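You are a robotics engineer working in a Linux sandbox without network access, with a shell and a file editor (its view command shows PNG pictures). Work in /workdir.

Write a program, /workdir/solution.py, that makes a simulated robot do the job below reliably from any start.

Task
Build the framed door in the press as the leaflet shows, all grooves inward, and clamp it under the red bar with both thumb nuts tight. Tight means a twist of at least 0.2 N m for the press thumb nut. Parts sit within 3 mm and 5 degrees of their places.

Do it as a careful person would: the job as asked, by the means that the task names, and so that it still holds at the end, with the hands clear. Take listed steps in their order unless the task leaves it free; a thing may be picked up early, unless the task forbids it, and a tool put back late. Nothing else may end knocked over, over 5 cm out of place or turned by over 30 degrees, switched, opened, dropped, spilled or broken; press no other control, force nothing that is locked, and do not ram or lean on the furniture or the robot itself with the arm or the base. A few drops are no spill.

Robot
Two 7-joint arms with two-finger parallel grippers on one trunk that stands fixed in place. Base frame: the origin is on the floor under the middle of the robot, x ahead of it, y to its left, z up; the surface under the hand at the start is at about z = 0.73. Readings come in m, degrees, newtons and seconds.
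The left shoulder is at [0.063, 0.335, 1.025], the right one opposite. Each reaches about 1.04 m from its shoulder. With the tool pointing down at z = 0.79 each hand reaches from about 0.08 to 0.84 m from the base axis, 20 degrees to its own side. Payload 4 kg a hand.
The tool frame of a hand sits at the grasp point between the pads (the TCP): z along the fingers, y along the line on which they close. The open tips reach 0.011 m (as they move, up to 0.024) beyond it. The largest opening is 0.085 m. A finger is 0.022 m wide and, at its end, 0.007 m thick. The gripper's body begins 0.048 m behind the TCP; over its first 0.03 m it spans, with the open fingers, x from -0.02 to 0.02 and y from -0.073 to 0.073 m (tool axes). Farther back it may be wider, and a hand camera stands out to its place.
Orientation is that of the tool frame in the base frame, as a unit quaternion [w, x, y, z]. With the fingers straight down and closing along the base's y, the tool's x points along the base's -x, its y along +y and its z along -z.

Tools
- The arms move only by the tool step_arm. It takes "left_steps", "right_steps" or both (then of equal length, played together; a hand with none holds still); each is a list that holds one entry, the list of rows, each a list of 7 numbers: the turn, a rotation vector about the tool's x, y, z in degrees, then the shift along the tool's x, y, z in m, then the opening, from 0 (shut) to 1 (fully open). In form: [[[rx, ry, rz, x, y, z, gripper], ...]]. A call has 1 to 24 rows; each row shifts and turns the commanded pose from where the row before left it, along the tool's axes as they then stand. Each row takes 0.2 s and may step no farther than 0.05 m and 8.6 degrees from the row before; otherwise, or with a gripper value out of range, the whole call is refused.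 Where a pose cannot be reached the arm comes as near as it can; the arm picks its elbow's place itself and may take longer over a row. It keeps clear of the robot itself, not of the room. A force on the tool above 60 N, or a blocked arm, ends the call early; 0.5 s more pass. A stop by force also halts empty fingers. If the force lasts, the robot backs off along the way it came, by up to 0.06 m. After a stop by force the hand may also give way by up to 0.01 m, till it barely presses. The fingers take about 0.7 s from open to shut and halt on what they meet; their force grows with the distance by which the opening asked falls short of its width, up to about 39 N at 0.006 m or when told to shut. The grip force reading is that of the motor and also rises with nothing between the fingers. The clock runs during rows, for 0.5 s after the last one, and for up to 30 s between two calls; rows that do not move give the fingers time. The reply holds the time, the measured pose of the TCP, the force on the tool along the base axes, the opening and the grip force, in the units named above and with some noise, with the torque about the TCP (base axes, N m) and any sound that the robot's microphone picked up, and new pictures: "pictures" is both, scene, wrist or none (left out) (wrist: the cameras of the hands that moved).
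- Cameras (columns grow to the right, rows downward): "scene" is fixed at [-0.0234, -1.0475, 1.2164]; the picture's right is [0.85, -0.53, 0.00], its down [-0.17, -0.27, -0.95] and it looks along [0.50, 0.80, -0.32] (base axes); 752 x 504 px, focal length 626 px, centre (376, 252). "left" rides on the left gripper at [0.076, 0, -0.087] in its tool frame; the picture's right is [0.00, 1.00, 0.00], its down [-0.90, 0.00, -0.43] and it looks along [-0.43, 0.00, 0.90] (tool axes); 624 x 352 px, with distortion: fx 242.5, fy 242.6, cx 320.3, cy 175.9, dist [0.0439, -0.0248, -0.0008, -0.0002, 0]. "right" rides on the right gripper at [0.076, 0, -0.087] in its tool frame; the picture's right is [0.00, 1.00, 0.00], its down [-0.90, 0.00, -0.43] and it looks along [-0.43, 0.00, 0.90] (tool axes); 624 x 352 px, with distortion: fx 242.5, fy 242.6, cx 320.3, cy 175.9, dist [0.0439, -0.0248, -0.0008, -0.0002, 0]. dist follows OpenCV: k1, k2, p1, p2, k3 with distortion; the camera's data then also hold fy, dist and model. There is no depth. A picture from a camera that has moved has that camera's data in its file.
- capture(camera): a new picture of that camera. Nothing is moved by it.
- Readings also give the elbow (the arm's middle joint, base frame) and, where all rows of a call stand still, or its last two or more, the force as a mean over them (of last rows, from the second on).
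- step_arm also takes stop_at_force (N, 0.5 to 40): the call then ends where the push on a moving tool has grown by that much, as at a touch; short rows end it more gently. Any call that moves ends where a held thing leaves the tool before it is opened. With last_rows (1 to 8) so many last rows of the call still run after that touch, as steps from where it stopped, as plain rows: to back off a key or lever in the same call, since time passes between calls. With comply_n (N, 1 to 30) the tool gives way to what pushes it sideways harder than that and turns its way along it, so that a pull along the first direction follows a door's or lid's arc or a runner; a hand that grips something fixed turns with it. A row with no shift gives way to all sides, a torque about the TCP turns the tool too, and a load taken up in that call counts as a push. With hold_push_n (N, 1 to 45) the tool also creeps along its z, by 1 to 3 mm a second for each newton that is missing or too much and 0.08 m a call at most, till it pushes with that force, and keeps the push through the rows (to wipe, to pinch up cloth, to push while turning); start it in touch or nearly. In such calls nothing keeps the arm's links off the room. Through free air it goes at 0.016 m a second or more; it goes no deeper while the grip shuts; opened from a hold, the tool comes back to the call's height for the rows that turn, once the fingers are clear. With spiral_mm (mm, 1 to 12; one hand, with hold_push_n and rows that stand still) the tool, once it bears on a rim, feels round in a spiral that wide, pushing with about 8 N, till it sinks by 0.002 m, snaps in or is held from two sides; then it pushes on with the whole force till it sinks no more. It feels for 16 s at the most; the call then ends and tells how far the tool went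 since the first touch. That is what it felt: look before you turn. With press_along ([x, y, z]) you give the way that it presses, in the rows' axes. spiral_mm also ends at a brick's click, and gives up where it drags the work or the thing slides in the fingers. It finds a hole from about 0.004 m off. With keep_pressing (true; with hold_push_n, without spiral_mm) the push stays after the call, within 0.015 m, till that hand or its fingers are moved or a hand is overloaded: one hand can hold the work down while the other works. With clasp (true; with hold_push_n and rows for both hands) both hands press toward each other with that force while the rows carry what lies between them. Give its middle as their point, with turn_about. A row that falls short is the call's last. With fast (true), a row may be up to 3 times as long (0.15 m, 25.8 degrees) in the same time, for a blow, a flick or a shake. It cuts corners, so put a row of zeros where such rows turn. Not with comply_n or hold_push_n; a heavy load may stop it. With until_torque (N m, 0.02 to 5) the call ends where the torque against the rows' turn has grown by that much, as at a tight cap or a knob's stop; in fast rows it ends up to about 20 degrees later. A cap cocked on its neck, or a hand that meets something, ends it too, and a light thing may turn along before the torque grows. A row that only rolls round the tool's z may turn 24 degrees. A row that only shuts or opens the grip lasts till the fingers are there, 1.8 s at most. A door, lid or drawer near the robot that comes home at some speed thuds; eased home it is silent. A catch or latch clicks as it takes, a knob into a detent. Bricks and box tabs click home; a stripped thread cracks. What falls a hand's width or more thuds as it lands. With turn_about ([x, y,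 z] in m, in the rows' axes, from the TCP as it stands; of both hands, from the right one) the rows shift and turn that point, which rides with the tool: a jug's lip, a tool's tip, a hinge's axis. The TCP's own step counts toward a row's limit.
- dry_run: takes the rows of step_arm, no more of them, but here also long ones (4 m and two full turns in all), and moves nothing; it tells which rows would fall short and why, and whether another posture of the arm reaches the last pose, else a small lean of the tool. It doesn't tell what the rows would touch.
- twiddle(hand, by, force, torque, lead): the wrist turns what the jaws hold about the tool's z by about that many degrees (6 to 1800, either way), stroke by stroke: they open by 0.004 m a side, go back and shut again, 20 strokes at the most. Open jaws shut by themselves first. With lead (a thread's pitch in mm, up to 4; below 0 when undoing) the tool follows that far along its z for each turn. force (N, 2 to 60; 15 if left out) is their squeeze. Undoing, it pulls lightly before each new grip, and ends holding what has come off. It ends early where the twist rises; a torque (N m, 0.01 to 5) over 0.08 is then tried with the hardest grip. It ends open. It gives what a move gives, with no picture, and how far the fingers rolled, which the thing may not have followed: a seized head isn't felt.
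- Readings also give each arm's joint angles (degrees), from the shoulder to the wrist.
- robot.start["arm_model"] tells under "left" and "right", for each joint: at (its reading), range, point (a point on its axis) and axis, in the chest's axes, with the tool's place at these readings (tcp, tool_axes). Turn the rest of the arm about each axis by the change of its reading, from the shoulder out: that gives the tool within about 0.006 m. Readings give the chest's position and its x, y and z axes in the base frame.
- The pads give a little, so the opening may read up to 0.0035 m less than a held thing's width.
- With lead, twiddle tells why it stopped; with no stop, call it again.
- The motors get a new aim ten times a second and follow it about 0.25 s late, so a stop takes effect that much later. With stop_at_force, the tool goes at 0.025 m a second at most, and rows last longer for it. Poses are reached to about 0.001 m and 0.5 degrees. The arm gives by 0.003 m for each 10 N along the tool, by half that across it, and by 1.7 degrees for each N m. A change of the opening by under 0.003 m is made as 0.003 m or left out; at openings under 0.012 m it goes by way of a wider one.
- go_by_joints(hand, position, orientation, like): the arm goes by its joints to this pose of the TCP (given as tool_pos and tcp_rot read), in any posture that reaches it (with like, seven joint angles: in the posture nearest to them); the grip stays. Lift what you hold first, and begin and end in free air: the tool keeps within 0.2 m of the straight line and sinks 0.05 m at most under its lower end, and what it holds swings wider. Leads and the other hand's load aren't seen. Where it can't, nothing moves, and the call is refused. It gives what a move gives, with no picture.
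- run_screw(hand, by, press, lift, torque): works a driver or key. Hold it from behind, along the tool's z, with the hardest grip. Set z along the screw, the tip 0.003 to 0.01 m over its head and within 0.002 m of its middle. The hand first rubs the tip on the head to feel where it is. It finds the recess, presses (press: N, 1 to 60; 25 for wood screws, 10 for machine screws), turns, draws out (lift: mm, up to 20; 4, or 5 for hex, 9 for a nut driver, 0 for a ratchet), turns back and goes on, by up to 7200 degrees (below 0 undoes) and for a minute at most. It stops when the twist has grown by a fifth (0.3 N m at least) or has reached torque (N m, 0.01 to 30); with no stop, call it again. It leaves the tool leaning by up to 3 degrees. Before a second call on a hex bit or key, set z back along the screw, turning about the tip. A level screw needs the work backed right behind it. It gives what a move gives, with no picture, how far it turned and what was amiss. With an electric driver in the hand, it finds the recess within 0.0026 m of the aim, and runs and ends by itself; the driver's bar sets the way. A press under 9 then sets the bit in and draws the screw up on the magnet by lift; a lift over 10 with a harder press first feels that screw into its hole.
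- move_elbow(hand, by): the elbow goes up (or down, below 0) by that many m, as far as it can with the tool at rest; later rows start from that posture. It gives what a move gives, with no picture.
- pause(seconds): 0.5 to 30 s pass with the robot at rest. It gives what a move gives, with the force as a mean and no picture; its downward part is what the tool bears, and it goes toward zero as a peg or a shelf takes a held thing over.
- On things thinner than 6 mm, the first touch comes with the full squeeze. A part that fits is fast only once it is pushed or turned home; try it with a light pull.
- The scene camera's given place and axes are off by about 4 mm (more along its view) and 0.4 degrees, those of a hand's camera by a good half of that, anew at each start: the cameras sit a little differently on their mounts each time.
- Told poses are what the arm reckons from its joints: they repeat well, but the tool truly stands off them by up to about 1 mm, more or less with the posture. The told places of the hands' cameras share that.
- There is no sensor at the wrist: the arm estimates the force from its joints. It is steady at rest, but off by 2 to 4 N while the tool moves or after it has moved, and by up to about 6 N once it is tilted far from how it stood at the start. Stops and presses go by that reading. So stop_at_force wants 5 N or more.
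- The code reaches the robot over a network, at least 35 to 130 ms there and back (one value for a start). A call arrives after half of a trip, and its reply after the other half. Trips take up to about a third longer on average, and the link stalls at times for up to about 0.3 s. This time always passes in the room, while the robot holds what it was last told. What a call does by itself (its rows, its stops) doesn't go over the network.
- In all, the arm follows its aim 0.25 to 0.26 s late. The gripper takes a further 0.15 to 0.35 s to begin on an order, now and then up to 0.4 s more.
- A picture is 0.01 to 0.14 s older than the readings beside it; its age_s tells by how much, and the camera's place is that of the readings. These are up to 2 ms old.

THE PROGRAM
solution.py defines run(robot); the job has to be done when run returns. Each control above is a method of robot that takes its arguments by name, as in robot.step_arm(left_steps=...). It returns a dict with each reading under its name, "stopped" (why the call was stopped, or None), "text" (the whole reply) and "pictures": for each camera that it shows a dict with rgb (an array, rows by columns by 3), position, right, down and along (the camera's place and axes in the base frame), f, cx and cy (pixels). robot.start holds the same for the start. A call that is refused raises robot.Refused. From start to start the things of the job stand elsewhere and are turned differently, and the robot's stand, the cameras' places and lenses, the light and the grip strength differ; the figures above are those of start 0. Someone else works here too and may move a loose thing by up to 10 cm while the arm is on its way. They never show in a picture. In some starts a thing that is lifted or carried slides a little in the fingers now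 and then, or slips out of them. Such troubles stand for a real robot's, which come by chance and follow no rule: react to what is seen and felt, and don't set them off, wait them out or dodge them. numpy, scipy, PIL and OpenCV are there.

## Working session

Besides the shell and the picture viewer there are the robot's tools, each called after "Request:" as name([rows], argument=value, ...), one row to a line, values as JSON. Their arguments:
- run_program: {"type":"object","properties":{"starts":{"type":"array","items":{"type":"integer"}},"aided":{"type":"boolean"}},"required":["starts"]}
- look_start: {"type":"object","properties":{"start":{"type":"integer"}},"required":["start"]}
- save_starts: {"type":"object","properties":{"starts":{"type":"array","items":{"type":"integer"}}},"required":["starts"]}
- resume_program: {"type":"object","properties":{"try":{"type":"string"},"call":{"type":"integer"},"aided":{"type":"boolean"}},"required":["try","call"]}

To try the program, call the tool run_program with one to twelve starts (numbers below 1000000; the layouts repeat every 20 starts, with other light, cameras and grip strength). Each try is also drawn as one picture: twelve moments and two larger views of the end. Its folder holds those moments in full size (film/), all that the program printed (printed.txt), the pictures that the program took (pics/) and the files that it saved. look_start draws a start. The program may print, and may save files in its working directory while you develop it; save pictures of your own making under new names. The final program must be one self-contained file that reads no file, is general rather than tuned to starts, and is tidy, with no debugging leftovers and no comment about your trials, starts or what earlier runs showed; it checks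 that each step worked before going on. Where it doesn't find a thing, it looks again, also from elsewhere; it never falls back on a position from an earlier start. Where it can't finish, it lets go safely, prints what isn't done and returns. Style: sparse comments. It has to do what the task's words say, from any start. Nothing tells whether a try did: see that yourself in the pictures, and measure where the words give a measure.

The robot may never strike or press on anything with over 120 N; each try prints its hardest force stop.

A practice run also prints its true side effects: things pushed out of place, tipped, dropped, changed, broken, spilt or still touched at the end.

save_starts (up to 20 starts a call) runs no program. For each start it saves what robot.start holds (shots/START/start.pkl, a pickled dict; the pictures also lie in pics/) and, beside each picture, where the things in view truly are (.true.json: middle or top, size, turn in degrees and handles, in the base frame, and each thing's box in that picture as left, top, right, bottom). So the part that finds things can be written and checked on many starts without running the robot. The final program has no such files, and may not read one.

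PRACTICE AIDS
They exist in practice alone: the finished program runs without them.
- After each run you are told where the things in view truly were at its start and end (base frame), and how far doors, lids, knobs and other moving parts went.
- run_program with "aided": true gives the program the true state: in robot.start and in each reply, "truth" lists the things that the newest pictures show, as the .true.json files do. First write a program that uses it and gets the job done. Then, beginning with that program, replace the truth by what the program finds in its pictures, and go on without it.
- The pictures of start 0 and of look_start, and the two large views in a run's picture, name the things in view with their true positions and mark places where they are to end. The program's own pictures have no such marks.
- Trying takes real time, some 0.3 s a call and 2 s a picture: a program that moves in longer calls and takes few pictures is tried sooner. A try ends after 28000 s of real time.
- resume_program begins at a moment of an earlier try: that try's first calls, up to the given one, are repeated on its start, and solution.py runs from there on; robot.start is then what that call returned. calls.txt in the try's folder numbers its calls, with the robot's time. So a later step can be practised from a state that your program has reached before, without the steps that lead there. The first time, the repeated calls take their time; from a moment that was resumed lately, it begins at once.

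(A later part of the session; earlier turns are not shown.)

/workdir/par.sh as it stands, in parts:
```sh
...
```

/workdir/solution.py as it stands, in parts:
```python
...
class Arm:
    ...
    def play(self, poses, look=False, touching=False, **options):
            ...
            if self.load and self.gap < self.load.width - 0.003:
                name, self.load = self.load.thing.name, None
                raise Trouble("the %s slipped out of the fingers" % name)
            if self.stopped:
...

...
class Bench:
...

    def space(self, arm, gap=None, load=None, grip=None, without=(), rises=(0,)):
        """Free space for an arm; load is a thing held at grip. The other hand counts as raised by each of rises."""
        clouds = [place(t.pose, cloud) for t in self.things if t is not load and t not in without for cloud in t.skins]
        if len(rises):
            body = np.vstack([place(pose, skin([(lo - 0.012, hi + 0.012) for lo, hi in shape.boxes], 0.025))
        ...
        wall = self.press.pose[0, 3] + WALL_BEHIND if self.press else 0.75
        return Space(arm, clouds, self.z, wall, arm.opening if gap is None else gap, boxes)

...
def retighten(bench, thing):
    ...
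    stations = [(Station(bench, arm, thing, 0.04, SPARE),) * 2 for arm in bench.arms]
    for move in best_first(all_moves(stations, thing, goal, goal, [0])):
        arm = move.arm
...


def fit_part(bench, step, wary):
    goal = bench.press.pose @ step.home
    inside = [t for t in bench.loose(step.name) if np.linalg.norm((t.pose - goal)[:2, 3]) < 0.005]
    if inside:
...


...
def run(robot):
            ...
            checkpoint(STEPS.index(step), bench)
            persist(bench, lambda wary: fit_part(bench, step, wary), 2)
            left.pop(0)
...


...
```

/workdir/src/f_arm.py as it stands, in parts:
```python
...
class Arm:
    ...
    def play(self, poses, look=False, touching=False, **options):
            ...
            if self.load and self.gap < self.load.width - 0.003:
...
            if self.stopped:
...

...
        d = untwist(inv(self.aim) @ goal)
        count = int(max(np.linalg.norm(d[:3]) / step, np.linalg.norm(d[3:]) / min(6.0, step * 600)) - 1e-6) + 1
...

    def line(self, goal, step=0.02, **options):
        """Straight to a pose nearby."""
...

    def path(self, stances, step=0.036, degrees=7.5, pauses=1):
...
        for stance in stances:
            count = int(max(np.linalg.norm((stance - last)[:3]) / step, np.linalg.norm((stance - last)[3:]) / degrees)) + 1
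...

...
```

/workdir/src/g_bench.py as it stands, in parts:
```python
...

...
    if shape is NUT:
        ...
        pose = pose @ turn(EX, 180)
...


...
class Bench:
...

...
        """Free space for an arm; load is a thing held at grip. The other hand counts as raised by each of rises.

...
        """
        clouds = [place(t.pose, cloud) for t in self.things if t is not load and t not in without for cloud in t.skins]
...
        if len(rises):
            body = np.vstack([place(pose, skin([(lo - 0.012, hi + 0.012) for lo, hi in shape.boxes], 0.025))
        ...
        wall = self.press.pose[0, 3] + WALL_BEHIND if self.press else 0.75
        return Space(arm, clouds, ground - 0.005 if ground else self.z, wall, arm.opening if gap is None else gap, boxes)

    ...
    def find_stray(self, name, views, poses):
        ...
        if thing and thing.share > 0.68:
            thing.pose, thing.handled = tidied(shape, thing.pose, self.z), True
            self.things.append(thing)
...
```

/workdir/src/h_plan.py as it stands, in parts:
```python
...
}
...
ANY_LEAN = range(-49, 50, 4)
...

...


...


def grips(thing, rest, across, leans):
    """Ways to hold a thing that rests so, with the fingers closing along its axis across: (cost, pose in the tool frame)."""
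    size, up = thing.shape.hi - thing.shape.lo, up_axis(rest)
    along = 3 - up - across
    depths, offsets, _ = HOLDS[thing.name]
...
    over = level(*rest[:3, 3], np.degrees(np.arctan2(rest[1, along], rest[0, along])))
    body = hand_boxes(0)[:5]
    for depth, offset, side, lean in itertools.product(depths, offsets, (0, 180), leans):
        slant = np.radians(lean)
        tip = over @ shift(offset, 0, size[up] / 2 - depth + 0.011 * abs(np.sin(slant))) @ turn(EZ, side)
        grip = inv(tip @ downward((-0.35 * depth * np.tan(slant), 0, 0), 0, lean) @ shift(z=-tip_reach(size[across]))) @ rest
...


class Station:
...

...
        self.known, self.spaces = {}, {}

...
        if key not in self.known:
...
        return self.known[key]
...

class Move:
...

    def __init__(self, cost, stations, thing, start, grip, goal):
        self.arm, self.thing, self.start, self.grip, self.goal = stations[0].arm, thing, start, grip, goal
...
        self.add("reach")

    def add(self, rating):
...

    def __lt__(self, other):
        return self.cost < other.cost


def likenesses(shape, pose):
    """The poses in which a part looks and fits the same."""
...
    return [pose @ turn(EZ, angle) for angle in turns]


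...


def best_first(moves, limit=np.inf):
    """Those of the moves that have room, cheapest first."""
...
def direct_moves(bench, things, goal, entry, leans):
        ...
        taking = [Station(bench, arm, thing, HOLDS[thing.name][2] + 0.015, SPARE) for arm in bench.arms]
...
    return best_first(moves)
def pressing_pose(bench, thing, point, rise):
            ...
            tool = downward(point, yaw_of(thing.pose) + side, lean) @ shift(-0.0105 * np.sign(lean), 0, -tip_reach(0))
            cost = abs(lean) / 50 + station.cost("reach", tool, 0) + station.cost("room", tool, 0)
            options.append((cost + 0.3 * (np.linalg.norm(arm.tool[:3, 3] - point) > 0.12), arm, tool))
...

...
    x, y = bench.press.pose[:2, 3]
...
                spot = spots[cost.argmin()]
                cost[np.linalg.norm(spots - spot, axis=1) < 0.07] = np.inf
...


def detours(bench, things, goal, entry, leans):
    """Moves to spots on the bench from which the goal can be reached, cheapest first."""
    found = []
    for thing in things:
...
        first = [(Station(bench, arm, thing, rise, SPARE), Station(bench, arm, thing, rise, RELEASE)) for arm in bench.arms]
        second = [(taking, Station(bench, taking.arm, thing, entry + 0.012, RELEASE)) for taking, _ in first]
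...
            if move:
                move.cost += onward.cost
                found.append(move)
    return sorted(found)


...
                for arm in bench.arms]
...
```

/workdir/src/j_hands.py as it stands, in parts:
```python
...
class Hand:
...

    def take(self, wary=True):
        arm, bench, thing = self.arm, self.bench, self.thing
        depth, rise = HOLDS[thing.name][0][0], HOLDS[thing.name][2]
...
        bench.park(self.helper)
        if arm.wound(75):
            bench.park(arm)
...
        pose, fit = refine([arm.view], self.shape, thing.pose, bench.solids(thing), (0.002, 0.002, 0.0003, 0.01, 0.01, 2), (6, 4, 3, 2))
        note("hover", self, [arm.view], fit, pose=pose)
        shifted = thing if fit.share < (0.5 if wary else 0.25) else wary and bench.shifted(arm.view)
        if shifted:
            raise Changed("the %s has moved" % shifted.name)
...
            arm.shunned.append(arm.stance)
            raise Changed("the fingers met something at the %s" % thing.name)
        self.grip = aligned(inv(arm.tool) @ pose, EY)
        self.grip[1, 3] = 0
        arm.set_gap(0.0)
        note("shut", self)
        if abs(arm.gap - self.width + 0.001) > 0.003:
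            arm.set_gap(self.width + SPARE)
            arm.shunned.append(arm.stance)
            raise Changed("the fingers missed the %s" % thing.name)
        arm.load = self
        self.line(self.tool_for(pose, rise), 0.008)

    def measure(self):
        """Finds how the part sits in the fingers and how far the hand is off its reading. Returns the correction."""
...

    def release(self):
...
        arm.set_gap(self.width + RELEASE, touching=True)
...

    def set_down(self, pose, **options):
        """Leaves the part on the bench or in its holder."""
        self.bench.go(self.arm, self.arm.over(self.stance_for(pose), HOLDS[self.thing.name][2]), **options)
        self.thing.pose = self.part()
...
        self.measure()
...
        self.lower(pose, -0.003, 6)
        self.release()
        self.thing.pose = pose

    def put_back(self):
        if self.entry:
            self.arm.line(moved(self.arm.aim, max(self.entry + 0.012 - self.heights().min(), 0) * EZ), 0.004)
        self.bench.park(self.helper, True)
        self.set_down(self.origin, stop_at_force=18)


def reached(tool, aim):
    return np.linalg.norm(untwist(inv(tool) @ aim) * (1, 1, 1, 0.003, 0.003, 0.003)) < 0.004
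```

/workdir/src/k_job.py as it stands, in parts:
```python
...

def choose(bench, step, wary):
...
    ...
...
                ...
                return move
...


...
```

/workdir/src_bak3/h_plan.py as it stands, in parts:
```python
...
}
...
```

```bash
cd /workdir
cat > e1.py <<'EOF'
from ed import *
rep('''def tidied(shape, pose):
    """The same pose, level if it nearly is, the right way up if that makes no odds, and a nut's y axis level."""''','''def tidied(shape, pose, floor):
    """The same pose, level and on the bench if it nearly is, the right way up if that makes no odds."""''')
rep('''    return aligned(pose, EZ) if apart(shape, pose, aligned(pose, EZ)) < 0.0025 else pose
''','''    flat = aligned(pose, EZ)
    high = lowest(shape, flat) - floor
    return moved(flat, -high * EZ * (high < 0.004)) if apart(shape, pose, flat) < 0.003 else pose
''')
rep("tidied(shape, thing.pose), True","tidied(shape, thing.pose, self.z), True")
# ---- space with a ground
rep('''    def space(self, arm, gap=None, load=None, grip=None, without=(), rises=(0,)):
        """Free space for an arm; load is a thing held at grip. The other hand counts as raised by each of rises."""
        clouds = [place(t.pose, cloud) for t in self.things if t is not load and t not in without for cloud in t.skins]
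''','''    def space(self, arm, gap=None, load=None, grip=None, without=(), rises=(0,), ground=None):
        """Free space for an arm; load is a thing held at grip. The other hand counts as raised by each of rises.

        The fingers may touch whatever is at the height ground.
        """
        clouds = [place(t.pose, cloud) for t in self.things if t is not load and t not in without for cloud in t.skins]
        clouds = [cloud[cloud[:, 2] > ground + 0.004] for cloud in clouds] if ground else clouds
''')
rep("return Space(arm, clouds, self.z, wall,","return Space(arm, clouds, ground - 0.005 if ground else self.z, wall,")
# ---- arm
swap("    def line(self, goal, step=0.02","        for stance in stances:",'''    def towards(self, goal, step=0.02):
        d = untwist(inv(self.aim) @ goal)
        count = int(max(np.linalg.norm(d[:3]) / step, np.linalg.norm(d[3:]) / min(6.0, step * 600)) - 1e-6) + 1
        return [blend(self.aim, goal, (i + 1) / count) for i in range(count)]

    def line(self, goal, step=0.02, **options):
        """Straight to a pose nearby."""
        return self.play(self.towards(goal, step), **options)

    def path(self, stances, step=0.036, degrees=7.5, pauses=1):
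        last = stance_of(self.aim, self.stance[3])
        poses = self.towards(pose_of(last)) if abs(self.aim[2, 1]) > 0.03 else []
''')
# ---- planner
swap("def grips(","class Move:",'''def resting(pose):
    """The level pose at the origin that has the same face down."""
    up = up_axis(pose)
    return turn(EX, 180 * (pose[2, up] < 0)) @ frame(np.roll(np.eye(3), 2 - up, 0))


def outward(pose, tool):
    """The way along which the open fingers come off a part."""
    return pose[:3, 2] if upright(pose) else -tool[:3, 2]


def grips(thing, rest, across, leans):
    """Ways to hold a thing that rests so, with the fingers closing along its axis across: (cost, pose in the tool frame)."""
    size, up = thing.shape.hi - thing.shape.lo, up_axis(rest)
    along = 3 - up - across
    depths, offsets, _ = HOLDS[thing.name]
    if not upright(rest):
        depths = min(size[up] - 0.001, 0.032) * np.array([1, 0.6])
        offsets = min(size[along] / 4, 0.02) * np.array([0, -1, 1]) if size[along] > 0.03 else [0]
    over = level(*rest[:3, 3], np.degrees(np.arctan2(rest[1, along], rest[0, along])))
    body = hand_boxes(0)[:5]
    for depth, offset, side, lean in itertools.product(depths, offsets, (0, 180), leans):
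        slant = np.radians(lean)
        tip = over @ shift(offset, 0, size[up] / 2 - depth + 0.011 * abs(np.sin(slant))) @ turn(EZ, side)
        grip = inv(tip @ downward((-0.35 * depth * np.tan(slant), 0, 0), 0, lean) @ shift(z=-tip_reach(size[across]))) @ rest
        if np.linalg.norm(grip[:3, 3]) < 0.07 and box_distance(place(grip, thing.skin[::3]).T, body).min() > 0.004:
            yield abs(lean - 3) / 50 + abs(offset) * 10 + 2 * (1 - depth / depths[0]) + 0.3 * (across != 1), grip


class Station:
    """Rates the tool poses with which one arm could take or leave a part."""

    def __init__(self, bench, arm, thing, rise, spare, ground=None):
        self.bench, self.arm, self.thing, self.rise, self.spare, self.ground = bench, arm, thing, rise, spare, ground
        self.known, self.spaces = {}, {}

    def cost(self, rating, tool, width, out=EZ):
        key = rating, tool.tobytes()
        if key not in self.known:
            self.known[key] = getattr(self, rating)(tool, width, out * self.rise)
        return self.known[key]

    def reach(self, tool, _, away):
        stance, roll = stance_of(tool), abs(tool[2, 1])
        if abs(stance[4]) > 55:
            return np.inf
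        stance = self.arm.unwound(stance)
        ease = min(self.arm.ease(stance + np.r_[by, 0, 0]) for by in (0 * EZ, self.rise * EZ, away))
        failures = sum(span(stance, other) < 0.1 for other in self.arm.shunned)
        return np.inf if ease < 0.001 else 0.7 * max(1 - ease / 0.03, 0) + 1.5 * failures + 3 * roll + max(abs(stance[4]) - 45, 0) / 20

    def room(self, tool, width, away):
        room, wide = 1.0, width + self.spare
        for gap, by in ((wide, 0), (width, 0), (wide, away / 2), (wide, away), (width, self.rise * EZ)):
            if gap not in self.spaces:
                self.spaces[gap] = self.bench.space(self.arm, gap, without=[self.thing], rises=(), ground=self.ground)
            room = min(room, self.spaces[gap].clearance(moved(tool, by)))
            if room < 0.003:
                return np.inf
        return max(1 - room / 0.012, 0)


''')
swap("class Move:","def best_first",'''class Move:
    """One arm takes a thing that lies at start, with grip, and leaves it at goal."""

    def __init__(self, cost, stations, thing, start, grip, goal):
        self.arm, self.thing, self.start, self.grip, self.goal = stations[0].arm, thing, start, grip, goal
        self.stations, self.cost, self.checked, self.width = stations, cost, False, width_in(thing.shape, grip)
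        self.add("reach")

    def add(self, rating):
        for station, pose in zip(self.stations, (self.start, self.goal)):
            if self.cost < np.inf:
                tool = pose @ inv(self.grip)
                self.cost += station.cost(rating, tool, self.width, outward(pose, tool))

    def __lt__(self, other):
        return self.cost < other.cost


def likenesses(shape, pose):
    """The poses in which a part looks and fits the same."""
    turns = {RAIL: [0], NUT: range(0, 360, 20) if abs(pose[2, 2]) > 0.9 else [0]}.get(shape, [0, 180])
    return [pose @ turn(EZ, angle) for angle in turns]


def all_moves(stations, thing, start, goals, leans, axes=(1,)):
    """Ways to bring the thing from start to one of the goals, which rest alike; stations holds each arm's taking and leaving."""
    size, moves = thing.shape.hi - thing.shape.lo, []
    rests = {up_axis(pose): resting(pose) for pose in (goals[0], start)}
    for across, (up, rest) in itertools.product(axes, rests.items()):
        if size[across] < WIDEST and across not in (up, up_axis(goals[0])) and abs(start[2, across]) < STEEPEST:
            starts = likenesses(NUT, start)[:9] if thing.shape is NUT else [start]
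            for pair, (cost, grip), origin in itertools.product(stations, grips(thing, rest, across, leans), starts):
                if Move(cost, pair[:1], thing, origin, grip, None).cost < np.inf:
                    moves += [Move(cost, pair, thing, origin, grip, goal) for goal in goals]
    return [move for move in moves if move.cost < np.inf]


''')
rep("SPARE, RELEASE, WIDEST = 0.011, 0.008, 0.06","SPARE, RELEASE, WIDEST, STEEPEST = 0.011, 0.008, 0.06, 0.5")
rep("thing, thing.pose, goal, leans)","thing, thing.pose, likenesses(thing.shape, goal), leans)")
rep("station.cost(station.reach, tool, 0) + station.cost(station.room, tool, 0)",'station.cost("reach", tool, 0) + station.cost("room", tool, 0)')
swap("def free_spots(",None,'''def free_spots(bench, thing, rest, yaws, count):
    """Poses on the bare bench with room all round, resting as rest does; for each of yaws the handiest count."""
    x, y = bench.press.pose[:2, 3]
    others = cKDTree(np.vstack([place(t.pose, t.skin) for t in bench.things if t is not thing])[:, :2])
    spots = np.array(list(itertools.product(np.arange(x - 0.19, x + 0.16, 0.02), np.arange(y - 0.45, y + 0.55, 0.02))))
    for pose in (turn(EZ, yaw) @ rest for yaw in yaws):
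        foot = spots[:, None] + np.unique((place(pose, thing.skin)[:, :2] / 0.012).round(), axis=0) * 0.012
        room = np.minimum(others.query(foot, distance_upper_bound=0.07)[0].min(1), WALL_BEHIND + 0.015 - np.abs(foot[..., 0] - x).max(1))
        cost = np.where(room > 0.02, np.hypot(spots[:, 0] - 0.42, spots[:, 1]) - 5 * np.minimum(room, 0.06), np.inf)
        for _ in range(count):
            if cost.min() < np.inf:
                spot = spots[cost.argmin()]
                cost[np.linalg.norm(spots - spot, axis=1) < 0.07] = np.inf
                yield shift(*spot, bench.z - lowest(thing.shape, pose)) @ pose


def detours(bench, things, goal, entry, leans):
    """Moves to spots on the bench from which the goal can be reached, cheapest first."""
    found = []
    for thing in things:
        shape, rise = thing.shape, HOLDS[thing.name][2] + 0.015
        first = [(Station(bench, arm, thing, rise, SPARE), Station(bench, arm, thing, rise, RELEASE)) for arm in bench.arms]
        second = [(taking, Station(bench, taking.arm, thing, entry + 0.012, RELEASE)) for taking, _ in first]
        for spot in free_spots(bench, thing, shift(), [0] if shape is NUT else range(0, 360 if shape is RAIL else 180, 45), 6):
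            limit = min([m.cost for m in found], default=9) + 0.3
            onward = next(best_first(all_moves(second, thing, spot, likenesses(shape, goal), leans[::2]), limit), None)
            move = onward and next(best_first(all_moves(first, thing, thing.pose, likenesses(shape, spot), ANY_LEAN[::2], (0, 1)), limit), None)
            if move:
                move.cost += onward.cost
                found.append(move)
    return sorted(found)


def rightings(bench, thing):
    """Moves that bring a fallen part to a spot on the bench: upright, else on its x axis, else as it lies."""
    shape, rise = thing.shape, HOLDS[thing.name][2] + 0.015
    stations = [(Station(bench, arm, thing, rise, SPARE, lowest(shape, thing.pose)), Station(bench, arm, thing, rise, RELEASE, bench.z))
                for arm in bench.arms]
    either_way = shape not in (NUT, LOWER_STILE, UPPER_STILE)
    for rests in ([shift(), turn(EX, 180)][:1 + either_way], [turn(EY, -90), turn(EY, 90)], [resting(thing.pose)]):
        goals = [spot for rest in rests for spot in free_spots(bench, thing, rest, range(0, 360, 45), 4)]
        if goals:
            yield from itertools.islice(best_first(all_moves(stations, thing, thing.pose, goals, ANY_LEAN, (0, 1, 2))), 10)
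''')
rep("for move in best_first(all_moves(stations, thing, goal, goal, [0])):","for move in best_first(all_moves(stations, thing, goal, likenesses(NUT, goal), [0])):")
# ---- hand
swap("    def take(self","    def measure(",'''    def take(self, wary=True):
        arm, bench, thing = self.arm, self.bench, self.thing
        depth, rise = HOLDS[thing.name][0][0], HOLDS[thing.name][2]
        out = outward(thing.pose, self.tool_for(thing.pose))
        bench.park(self.helper)
        if arm.wound(75):
            bench.park(arm)
        arm.opening, hover = self.width + SPARE, moved(self.tool_for(thing.pose), (rise + 0.015) * out)
        bench.go(arm, arm.unwound(stance_of(hover)))
        self.line(hover, 0.02, look=True)
        pose, fit = refine([arm.view], self.shape, thing.pose, bench.solids(thing), (0.002, 0.002, 0.0003, 0.01, 0.01, 2), (6, 4, 3, 2))
        note("hover", self, [arm.view], fit, pose=pose)
        shifted = thing if fit.share < (0.5 if wary else 0.25) else wary and bench.shifted(arm.view)
        if shifted:
            raise Changed("the %s has moved" % shifted.name)
        self.origin, thing.pose, thing.handled = pose, pose, True
        tool = self.tool_for(pose)
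        self.line(moved(tool, (depth + 0.006) * out), 0.02)
        if self.line(tool, 0.006, stop_at_force=10) and (arm.tool - tool)[:3, 3] @ out > 0.004:
            arm.shunned.append(arm.stance)
            raise Changed("the fingers met something at the %s" % thing.name)
        self.grip = aligned(inv(arm.tool) @ pose, EY)
        self.grip[1, 3] = 0
        arm.set_gap(0.0)
        note("shut", self)
        if abs(arm.gap - self.width + 0.001) > 0.003:
            arm.set_gap(self.width + SPARE)
            arm.shunned.append(arm.stance)
            raise Changed("the fingers missed the %s" % thing.name)
        arm.load = self
        self.line(self.tool_for(pose, rise), 0.008)

''')
swap("    def release(self):","def reached(",'''    def release(self):
        arm, pose = self.arm, self.part()
        arm.load, self.thing.pose = None, pose
        arm.set_gap(self.width + RELEASE, touching=True)
        out = EZ if up_axis(pose) == 2 else outward(pose, arm.aim)
        arm.line(moved(arm.aim, (HOLDS[self.thing.name][0][0] + 0.025) * out), 0.008)

    def set_down(self, pose, **options):
        """Leaves the part on the bench or in its holder."""
        self.bench.go(self.arm, self.arm.over(self.stance_for(pose), HOLDS[self.thing.name][2]), **options)
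        self.thing.pose = self.part()
        self.bench.watch(self.helper, self.thing, pose, (-0.05, -0.025, 0))
        self.measure()
        self.line(self.tool_for(pose, 0.02), 0.005)
        self.lower(pose, -0.003, 6)
        self.release()
        self.thing.pose = pose

    def put_back(self):
        if self.entry:
            self.arm.line(moved(self.arm.aim, max(self.entry + 0.012 - self.heights().min(), 0) * EZ), 0.004)
        self.bench.park(self.helper, True)
        self.set_down(self.origin, stop_at_force=18)


''')
swap("def choose(","def inspect(",'''def choose(bench, step, wary):
    """The best way to bring a part home. One that has fallen, or that no hand can bring, is first set down elsewhere."""
    goal, rise = bench.press.pose @ step.home, HOLDS[step.name][2]
    for _ in range(5):
        standing = [t for t in bench.loose(step.name) if upright(t.pose)]
        fallen = [t for t in bench.loose(step.name) if t not in standing]
        righting = next((move for thing in fallen for move in rightings(bench, thing) if can_carry(bench, move, rise)), None)
        if not righting and not standing:
            raise Changed("no %s can be taken" % step.name)
        for move in itertools.islice(direct_moves(bench, standing, goal, step.entry, step.leans), 12) if not righting else ():
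            if can_carry(bench, move, step.entry + 0.012):
                return move
        move = righting or next((m for m in detours(bench, standing, goal, step.entry, step.leans) if can_carry(bench, m, rise)), None)
        if move is None:
            break
        hand = Hand(bench, move)
        say('== righting' if righting else '== detour', step.label, move.arm.name, hand.stance_for(move.start).round(2), hand.stance_for(move.goal).round(2), move.goal[2, :3].round(), round(move.cost, 2))
        hand.take(wary)
        hand.set_down(move.goal)
        if righting:
            bench.survey()
    raise Trouble("no hand can bring the %s" % step.label)


''')
swap("    inside = [t for t in","        arm = retighten(",'''    inside = [(t, pose) for t in bench.loose(step.name) for pose in likenesses(t.shape, goal)
              if np.linalg.norm((t.pose - goal)[:2, 3]) < 0.005 and apart(t.shape, t.pose, pose) < step.entry - step.bite / 2]
    if inside:
        thing, goal = min(inside, key=lambda found: apart(found[0].shape, found[0].pose, found[1]))
''')
rep('''                name, self.load = self.load.thing.name, None
                raise Trouble("the %s slipped out of the fingers" % name)''','''                hand, self.load = self.load, None
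                hand.thing.pose = hand.part()
                raise Trouble("the %s slipped out of the fingers" % hand.thing.name)''')
rep("wary), 2)","wary), 6)")
EOF
python e1.py; grep -n "def direct_moves" -A 9 src/h_plan.py; T=900 bash par.sh t16.py
```

```text
135:def direct_moves(bench, things, goal, entry, leans):
136-    moves = []
137-    leaving = [Station(bench, arm, things[0], entry + 0.012, RELEASE) for arm in bench.arms]
138-    for thing in things:
139-        taking = [Station(bench, arm, thing, HOLDS[thing.name][2] + 0.015, SPARE) for arm in bench.arms]
140-        moves += all_moves(list(zip(taking, leaving)), thing, thing.pose, likenesses(thing.shape, goal), leans)
141-    return best_first(moves)
142-
143-
144-def pressing_pose(bench, thing, point, rise):
0 [ 0.48 -0.18] 23 1914 l:R3 t:R11 t:L11 r:R15 rD:R15 p:R3 t:R3 t:L3 u:L19 b:R3 n:R0 n:L0
2 [ 0.48 -0.03] 19 1936 l:L3 t:L11 t:R11 r:L15 r:L11 p:R3 t:L3 t:L3 u:L3 b:R3 n:R0 nD:L-0
4 [ 0.63 -0.08] 21 1857 l:R3 t:R11 t:L11 r:L35 r:L7 p:R3 t:R19 t:L3 u:R3 b:R3 n:R-0 nD:L0
6 [ 0.58 -0.08] 19 1782 l:R3 t:R11 t:L11 r:L23 r:L11 p:R3 t:R19 t:L3 u:R3 b:R3 n:R-0 nD:L-0
8 [ 0.53 -0.13] 13 1685 l:R3 t:R11 t:L11 r:R11 r:R-1 p:R3 t:R3 t:R3 u:R3 b:R3 n:R0 n:L-0
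10 [ 0.63 -0.08] 22 1914 l:R3 t:L31 t:L11 r:L35 r:L7 p:R7 t:L39 t:L3 u:R3 b:R3 n:R-0 nD:L-0
12 [ 0.48 -0.18] 12 1723 l:L3 t:R11 t:L11 r:R11 r:L15 p:R3 t:R3 t:R3 u:R19 b:R3 n:R-0 n:R0
14 [ 0.48 -0.13] 16 1862 l:R3 t:R11 t:L11 r:L15 r:L-1 p:R3 t:R3 t:L3 u:L-1 b:R3 n:R-0 n:R-0
16 [ 0.48 -0.03] 13 1900 l:R3 t:R11 t:L11 r:L15 r:L11 p:R3 t:L3 t:L3 u:L3 b:L3 n:R0 n:L-0
18 [ 0.63 -0.13] 30 2071 l:R3 t:R11 t:L11 r:L43 r:L-1 p:R3 t:R-5 t:L3 u:R3 b:R3 nD:R-0 nD:L-0
1 [ 0.53 -0.18] 14 1705 l:R3 t:R11 t:L19 r:R11 r:L11 p:R3 t:R3 t:L3 u:R3 b:R7 n:R0 n:R0
3 [ 0.48 -0.03] 14 1766 l:R-5 t:L11 t:L11 r:L11 r:R15 p:R3 t:L3 t:L3 u:L3 b:L3 n:R-0 n:R0
5 [ 0.48 -0.18] 14 1819 l:L19 t:R11 t:L11 r:R11 r:L-25 p:R3 t:R3 t:L3 u:L-5 b:R3 n:R0 n:R0
7 [ 0.58 -0.13] 16 1754 l:R3 t:R11 t:L11 r:L31 r:L11 p:R3 t:R3 t:L3 u:R3 b:R3 n:R-0 n:R-0
9 [ 0.64 -0.13] 39 2173 l:R3 t:R11 t:R11 rD:R15 rD:R11 p:R3 t:R7 t:L7 u:R3 b:R3 n:R-0 nD:L-0
11 [ 0.63 -0.18] 15 1789 l:R3 t:R11 t:R23 r:R-1 r:R43 p:R3 t:R3 t:L15 u:R3 b:R3 n:R-0 n:R0
13 [ 0.59 -0.08] 20 1894 l:R3 t:R11 t:L11 r:R11 r:L11 p:R3 t:R15 t:L3 u:R3 b:R3 n:R-0 nD:L-0
15 [ 0.48 -0.08] 12 1796 l:L11 t:L15 t:R23 r:R15 r:L15 p:R3 t:R3 t:L3 u:L3 b:R3 n:R-0 n:L-0
17 [ 0.48 -0.03] 14 1863 l:R3 t:L11 t:L11 r:L15 r:L15 p:R3 t:L3 t:L3 u:L3 b:R3 n:R-0 n:R0
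19 [ 0.58 -0.13] 13 1642 l:R3 t:R11 t:L11 r:R15 r:R-1 p:R3 t:R3 t:L3 u:R3 b:R3 n:R0 n:R-0
```

```bash
cd /workdir && ls && wc -l src/*.py
```

```text
before.txt
build.py
dev.py
dev0.py
e1.py
ed.py
ex.py
fake.py
lg.py
mapd.py
nt.sh
o1.txt
o2.txt
p.out
par.sh
pics
press.pkl
runs
sheet.py
shots
solution.py
src
src_bak1
src_bak2
src_bak3
start0
sv.py
t1.py
t10.py
t11.py
t12.py
t13.py
t14.py
t15.py
t16.py
t17.py
t18.py
t19.py
t2.py
t20.py
t21.py
t22.py
t23.py
t24.py
t25.py
t26.py
t27.py
t28.py
t29.py
t3.py
t30.py
t31.py
t32.py
t33.py
t4.py
t5.py
t6.py
t7.py
t8.py
t9.py
tj.py
tr.py
ts.py
tt.py
v
x1.py
x2.py
x3.py
x4.py
xlog.py
   109 src/a_base.py
    86 src/b1_shapes.py
   124 src/b2_parts.py
   173 src/c_view.py
   166 src/d_search.py
    98 src/d_stray.py
   164 src/e_space.py
   197 src/f_arm.py
   310 src/g_bench.py
   201 src/h_plan.py
    28 src/i_steps.py
   246 src/j_hands.py
   208 src/k_job.py
  2110 total
```

```bash
cd /workdir && cat src/a_base.py src/b1_shapes.py src/b2_parts.py
```

```text
"""Builds the framed door in the press and clamps it under the red bar."""
import heapq
import itertools
import re

import cv2
import numpy as np
from scipy import ndimage
from scipy.sparse.csgraph import dijkstra
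from scipy.spatial import cKDTree
from scipy.spatial.transform import Rotation

EX, EY, EZ = np.eye(3)
HANDS = ("left", "right")


class Trouble(Exception):
    """A step did not work."""


# ---------------------------------------------------------------- geometry

def frame(rot=np.eye(3), pos=(0, 0, 0)):
    pose = np.eye(4)
    pose[:3, :3], pose[:3, 3] = rot, pos
    return pose


def frames(rotations, positions):
    poses = np.tile(np.eye(4), (len(positions), 1, 1))
    poses[:, :3, :3], poses[:, :3, 3] = rotations.as_matrix(), positions
    return poses


def shift(x=0.0, y=0.0, z=0.0):
    return frame(pos=(x, y, z))


def turn(axis, degrees):
    return frame(cv2.Rodrigues(np.radians(degrees) * np.asarray(axis, float))[0])


def level(x, y, z, yaw):
    return shift(x, y, z) @ turn(EZ, yaw)


def twist(d):
    """Pose from a shift (m) and a rotation vector (degrees)."""
    return frame(cv2.Rodrigues(np.radians(np.asarray(d[3:6], float)))[0], d[:3])


def untwist(pose):
    return np.r_[pose[:3, 3], np.degrees(Rotation.from_matrix(pose[:3, :3]).as_rotvec())]


def inv(pose):
    return frame(pose[:3, :3].T, -pose[:3, :3].T @ pose[:3, 3])


def place(pose, points):
    return np.asarray(points, float) @ pose[:3, :3].T + pose[:3, 3]


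def moved(pose, by):
    return frame(pose[:3, :3], pose[:3, 3] + by)


def yaw_of(pose):
    return np.degrees(np.arctan2(pose[1, 0], pose[0, 0]))


def wrap(angle, period=360.0):
    return (angle + period / 2) % period - period / 2


def unit(v):
    return v / np.maximum(np.linalg.norm(v, axis=-1, keepdims=True), 1e-12)


def downward(pos, azimuth, lean=0.0):
    """Tool pose with the fingers down, the camera toward azimuth and the wrist leant toward the camera."""
    (ca, cl), (sa, sl) = np.cos(np.radians([azimuth, lean])), np.sin(np.radians([azimuth, lean]))
    return frame([[ca * cl, sa, -ca * sl], [sa * cl, -ca, -sa * sl], [-sl, 0, -cl]], pos)


def blend(a, b, s):
    d = untwist(inv(a) @ b)
    return a @ twist(d * s)


def up_axis(pose):
    return int(np.argmax(np.abs(pose[2, :3])))


def upright(pose):
    return pose[2, 2] > 0.9


def aligned(pose, direction):
    """The pose, turned about its origin till the nearest of its axes lies along direction."""
    axis = pose[:3, np.argmax(np.abs(direction @ pose[:3, :3]))]
    turning = Rotation.align_vectors([direction], [axis * np.sign(axis @ direction)])[0]
    return frame(turning.as_matrix() @ pose[:3, :3], pose[:3, 3])


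def tip_reach(gap):
    """How far the finger tips reach beyond the TCP."""
    return np.sqrt(0.057 ** 2 - (gap / 2 - 0.005) ** 2) - 0.0327


# ---------------------------------------------------------------- shapes

class Shape:
    """A thing's edge samples (point, tangent, two face normals, weight), solid boxes and spots of its colour."""

    def __init__(self, tone=None):
        self.tone = tone
        self.rows, self.boxes, self.rods, self.spots = [], [], [], []

    def edge(self, a, b, n1, n2, weight=1.0):
        a, b = np.array(a, float), np.array(b, float)
        length = round(float(np.linalg.norm(b - a)), 3)
        count = int(np.clip(length / 0.0015, 3, 16 + length / 0.012))
        for s in np.linspace(0, 1, count + 2)[1:-1]:
            self.rows.append(np.r_[a + s * (b - a), unit(b - a), n1, n2, weight])

    def solid(self, lo, hi):
        self.boxes.append((np.array(lo, float), np.array(hi, float)))

    def prism(self, outline, axis, lo, hi, soft=None):
        """Convex outline (anticlockwise about axis) drawn out along axis; edges at z = soft count little."""
        def point(uv, w):
            return np.roll([uv[0], uv[1], w], (axis + 1) % 3)

        def add(a, b, n1, n2):
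            on_ground = soft is not None and max(a[2], b[2]) < soft + 1e-6
            self.edge(a, b, n1, n2, 0.3 if on_ground else 1.0)

        outline = np.array(outline, float)
        sides = unit(np.roll(outline, -1, 0) - outline)
        normals = [point((s[1], -s[0]), 0) for s in sides]
        for i, uv in enumerate(outline):
            following = outline[(i + 1) % len(outline)]
            add(point(uv, lo), point(uv, hi), normals[i - 1], normals[i])
            for w, sign in ((lo, -1), (hi, 1)):
                add(point(uv, w), point(following, w), normals[i], point((0, 0), sign))
        self.solid(point(outline.min(0), lo), point(outline.max(0), hi))

    def block(self, lo, hi, soft=None):
        self.prism([(lo[0], lo[1]), (hi[0], lo[1]), (hi[0], hi[1]), (lo[0], hi[1])], 2, lo[2], hi[2], soft)

    def chain(self, points, normal):
            self.edge(a, b, normal, normal)

    def opening(self, x0, x1, half, z, up=1):
        self.chain([(x0, -half, z), (x1, -half, z), (x1, half, z), (x0, half, z), (x0, -half, z)], EZ * up)

    def ring(self, x, y, z, radius, up=1, convex=False, count=24):
        for a in np.linspace(0, 2 * np.pi, count, endpoint=False):
            out = np.array([np.cos(a), np.sin(a), 0])
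            self.rows.append(np.r_[(x, y, z) + radius * out, np.cross(EZ, out), EZ * up,
                                   out if convex else EZ * up, 1.0])

    def rod(self, x, y, z0, z1, radius):
        self.rods.append((np.linspace((x, y, z0), (x, y, z1), min(int((z1 - z0) / 0.0012), 14))[1:-1], radius))
        self.solid((x - radius * 0.7, y - radius * 0.7, z0), (x + radius * 0.7, y + radius * 0.7, z1))

    def done(self):
        self.rows, self.spots = np.array(self.rows), np.array(self.spots, float)
        self.lo = np.min([b[0] for b in self.boxes], 0)
        self.hi = np.max([b[1] for b in self.boxes], 0)
        return self

    def flat_points(self, eye, focal):
        """Points of the broad face that eye sees, at least 3 pixels in from its edges."""
        if self.rods:
            return np.zeros((0, 3))
        distance = np.linalg.norm(eye)
        pixel = distance / focal / np.maximum(np.sqrt(1 - (eye / distance) ** 2), 0.1)
        half = self.hi - 0.002 - 3 * pixel
        if min(half[0], half[2]) < 0 or abs(eye[1]) < 0.3 * distance:
            return np.zeros((0, 3))
        return np.array(list(itertools.product(np.linspace(-1, 1, 5) * half[0], [np.sign(eye[1]) * self.hi[1]], np.linspace(-1, 1, 16) * half[2])))

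    def samples(self, eye):
        """All edge samples; rods add their outlines as seen from eye."""
        rows = [self.rows]
        for axis, radius in self.rods:
            toward = unit((eye - axis[0]) * (1, 1, 0))
            for side in (-1, 1):
                rim = axis + side * radius * np.cross(EZ, toward)
                rows.append(np.c_[rim, np.tile(np.r_[EZ, toward, toward, 1.0], (len(rim), 1))])
        return np.vstack(rows)


# Sizes in m. Each part's x runs along its length, y through its thickness.
BASE_H, GUIDE_H = 0.018, 0.0254
POST_U, POST_H, STUD_H = 0.178, 0.190, 0.228
STILE_H, RAIL_H, TENON_H, PANEL_H, BAR_H, NUT_H = 0.045, 0.1, 0.038, 0.114, 0.022, 0.018
MORTISE_U, RAIL_U, PANEL_SUNK = 0.127, 0.1275, 0.008
HOLDER_H, STAND_H, SLOT_FLOOR = 0.018, 0.024, 0.006


def press_shape():
    s = Shape("blue")
    s.block((-0.1997, -0.0497, -BASE_H), (0.1997, 0.0497, 0), soft=-BASE_H)
    h = GUIDE_H
    for a in (-1, 1):
        for b in (-1, 1):
            outline = [(b * y, z) for y, z in ((0.0093, 0), (0.0321, 0), (0.0321, h), (0.0121, h), (0.0093, h - 0.003))]
            s.prism(outline[::b], 0, *sorted((a * 0.065, a * 0.135)), soft=0)
            s.spots += [(a * u, b * 0.022, h) for u in (0.072, 0.086, 0.114, 0.128)]
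        outline = [(z, a * x) for x, z in ((0.1502, 0), (0.1653, 0), (0.1653, h), (0.1533, h), (0.1502, h - 0.003))]
        s.prism(outline[::-a], 1, -0.02, 0.02, soft=0)
        s.rod(a * POST_U, 0, 0.03, POST_H, 0.008)
        s.rod(a * POST_U, 0, POST_H, STUD_H - 0.004, 0.004)
        s.ring(a * POST_U, 0, POST_H, 0.008, convex=True)
    return s.done()


def box_shape(tone, length, width, height, counts):
    s = Shape(tone)
    half = np.array([length, width, height]) / 2
    s.block(-half, half, soft=-half[2])
    s.spots = list(itertools.product(*(np.linspace(-h, h, 2 * n + 1)[1::2] for h, n in zip(half, counts))))
    return s


def stile_shape(up):
    s = box_shape("wood", 0.3, 0.018, STILE_H, (12, 1, 2))
    for x0, x1, half in ((0.1159, 0.1381, 0.00415), (-0.1381, -0.1159, 0.00415), (-0.1129, 0.1129, 0.0033)):
        s.opening(x0, x1, half, up * STILE_H / 2, up)
    return s.done()


def rail_shape():
    """The groove is on the +x side."""
    s = box_shape("wood", 0.045, 0.018, RAIL_H, (3, 1, 4))
    x, g = 0.0225, 0.0034
    s.rows = [r for r in s.rows if r[0] < x - 1e-6 or abs(r[1]) > g]
    for up in (-1, 1):
        z = up * RAIL_H / 2
        s.opening(-0.0106, 0.0116, 0.00415, z, up)
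        s.chain([(x, -g, z), (x - 0.008, -g, z), (x - 0.008, g, z), (x, g, z)], EZ * up)
        s.edge((x, up * g, -RAIL_H / 2), (x, up * g, RAIL_H / 2), EX, EX)
    return s.done()


def tenon_shape():
    s = Shape("dark wood")
    half, cut, rise = np.array([0.011, 0.004, TENON_H / 2]), 0.0014, 0.0024
    corners = [np.array(c) for c in ((1, -1, 1), (1, 1, 1), (-1, 1, 1), (-1, -1, 1))]
    faces = [EX, EY, -EX, -EY]
    for i, up in itertools.product(range(4), (-1, 1)):
        ends = [corners[j % 4] * (1, 1, up) for j in (i, i + 1)]
        foot, top = [e * (half - (0, 0, rise)) for e in ends], [e * (half - (cut, cut, 0)) for e in ends]
        slope, before = (unit(faces[j] * rise + EZ * up * cut) for j in (i, i - 1))
        s.edge(*foot, faces[i], slope)
        s.edge(*top, slope, EZ * up)
        s.edge(foot[0], top[0], slope, before, 0.3)
        if up > 0:
            s.edge(foot[0], foot[0] * (1, 1, -1), faces[i], faces[i - 1])
    s.solid(-half + (0, 0, rise), half - (0, 0, rise))
    s.solid(-half + (cut, cut, 0), half - (cut, cut, 0))
    s.spots = list(itertools.product((-0.007, 0, 0.007), [0], (-0.003, 0.007, 0.015)))
    return s.done()


def bar_shape():
    s = box_shape("red", 0.3955, 0.0296, BAR_H, (9, 2, 1))
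    for a, up in itertools.product((-1, 1), (-1, 1)):
        s.ring(a * POST_U, 0, up * BAR_H / 2, 0.0049, up)
    return s.done()


def nut_shape():
    """A knurled head on a narrow collar."""
    s, top, neck = Shape("brass"), NUT_H / 2, NUT_H / 2 - 0.0113
    for z0, z1, radius in ((neck, top, 0.0129), (-top, neck, 0.0075)):
        s.rod(0, 0, z0, z1, radius)
        s.ring(0, 0, z0, radius, -1, convex=True, count=36)
    s.ring(0, 0, top, 0.0129, convex=True, count=36)
    for up, (x, y) in ((1, (0.0122, 0.0055)), (-1, (0.0055, 0.0122))):
        s.ring(0, 0, up * top, 0.0043, up)
        s.solid((-x, -y, neck), (x, y, top))
    s.spots = [(0.0085 * np.cos(a), 0.0085 * np.sin(a), 0.004) for a in np.arange(8) * np.pi / 4]
    done = s.done()
    done.lo, done.hi = -np.array([0.013, 0.013, top]), np.array([0.013, 0.013, top])
    return done


def holder_shape():
    """The block that the tenons stand in, with its two wide pockets on the +y side."""
    s = box_shape("wood", 0.2, 0.09, HOLDER_H, (6, 3, 1))
    for a in (-1, 1):
        x0, x1, y0, y1, z = a * 0.045 - 0.0235, a * 0.045 + 0.0235, 0.0135, 0.0335, HOLDER_H / 2
        s.chain([(x0, y0, z), (x1, y0, z), (x1, y1, z), (x0, y1, z), (x0, y0, z)], EZ)
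    return s.done()


def leaflet_shape():
    """The leaning board; its foot runs along x and it leans toward +y."""
    s = Shape("white")
    top = np.array([0, 0.09, 0.29])
    left, right = EX * -0.21, EX * 0.21
    s.chain([left, right, right + top, left + top, left], unit(np.cross(EX, top)))
    for k in np.arange(12) / 12:
        s.solid(left + top * k, right + top * (k + 1 / 12) + EY * 0.004)
    s.spots = [left * a + top * k for a in np.linspace(-0.95, 0.95, 10) for k in (0.02, 0.33)]
    return s.done()


LOWER_STILE, UPPER_STILE = stile_shape(1), stile_shape(-1)
PRESS, RAIL, TENON, BAR, NUT = press_shape(), rail_shape(), tenon_shape(), bar_shape(), nut_shape()
PANEL = box_shape("wood", 0.224, 0.006, PANEL_H, (9, 1, 4)).done()
STAND = box_shape("wood", 0.15, 0.07, STAND_H, (6, 2, 1)).done()
HOLDER, LEAFLET = holder_shape(), leaflet_shape()
```

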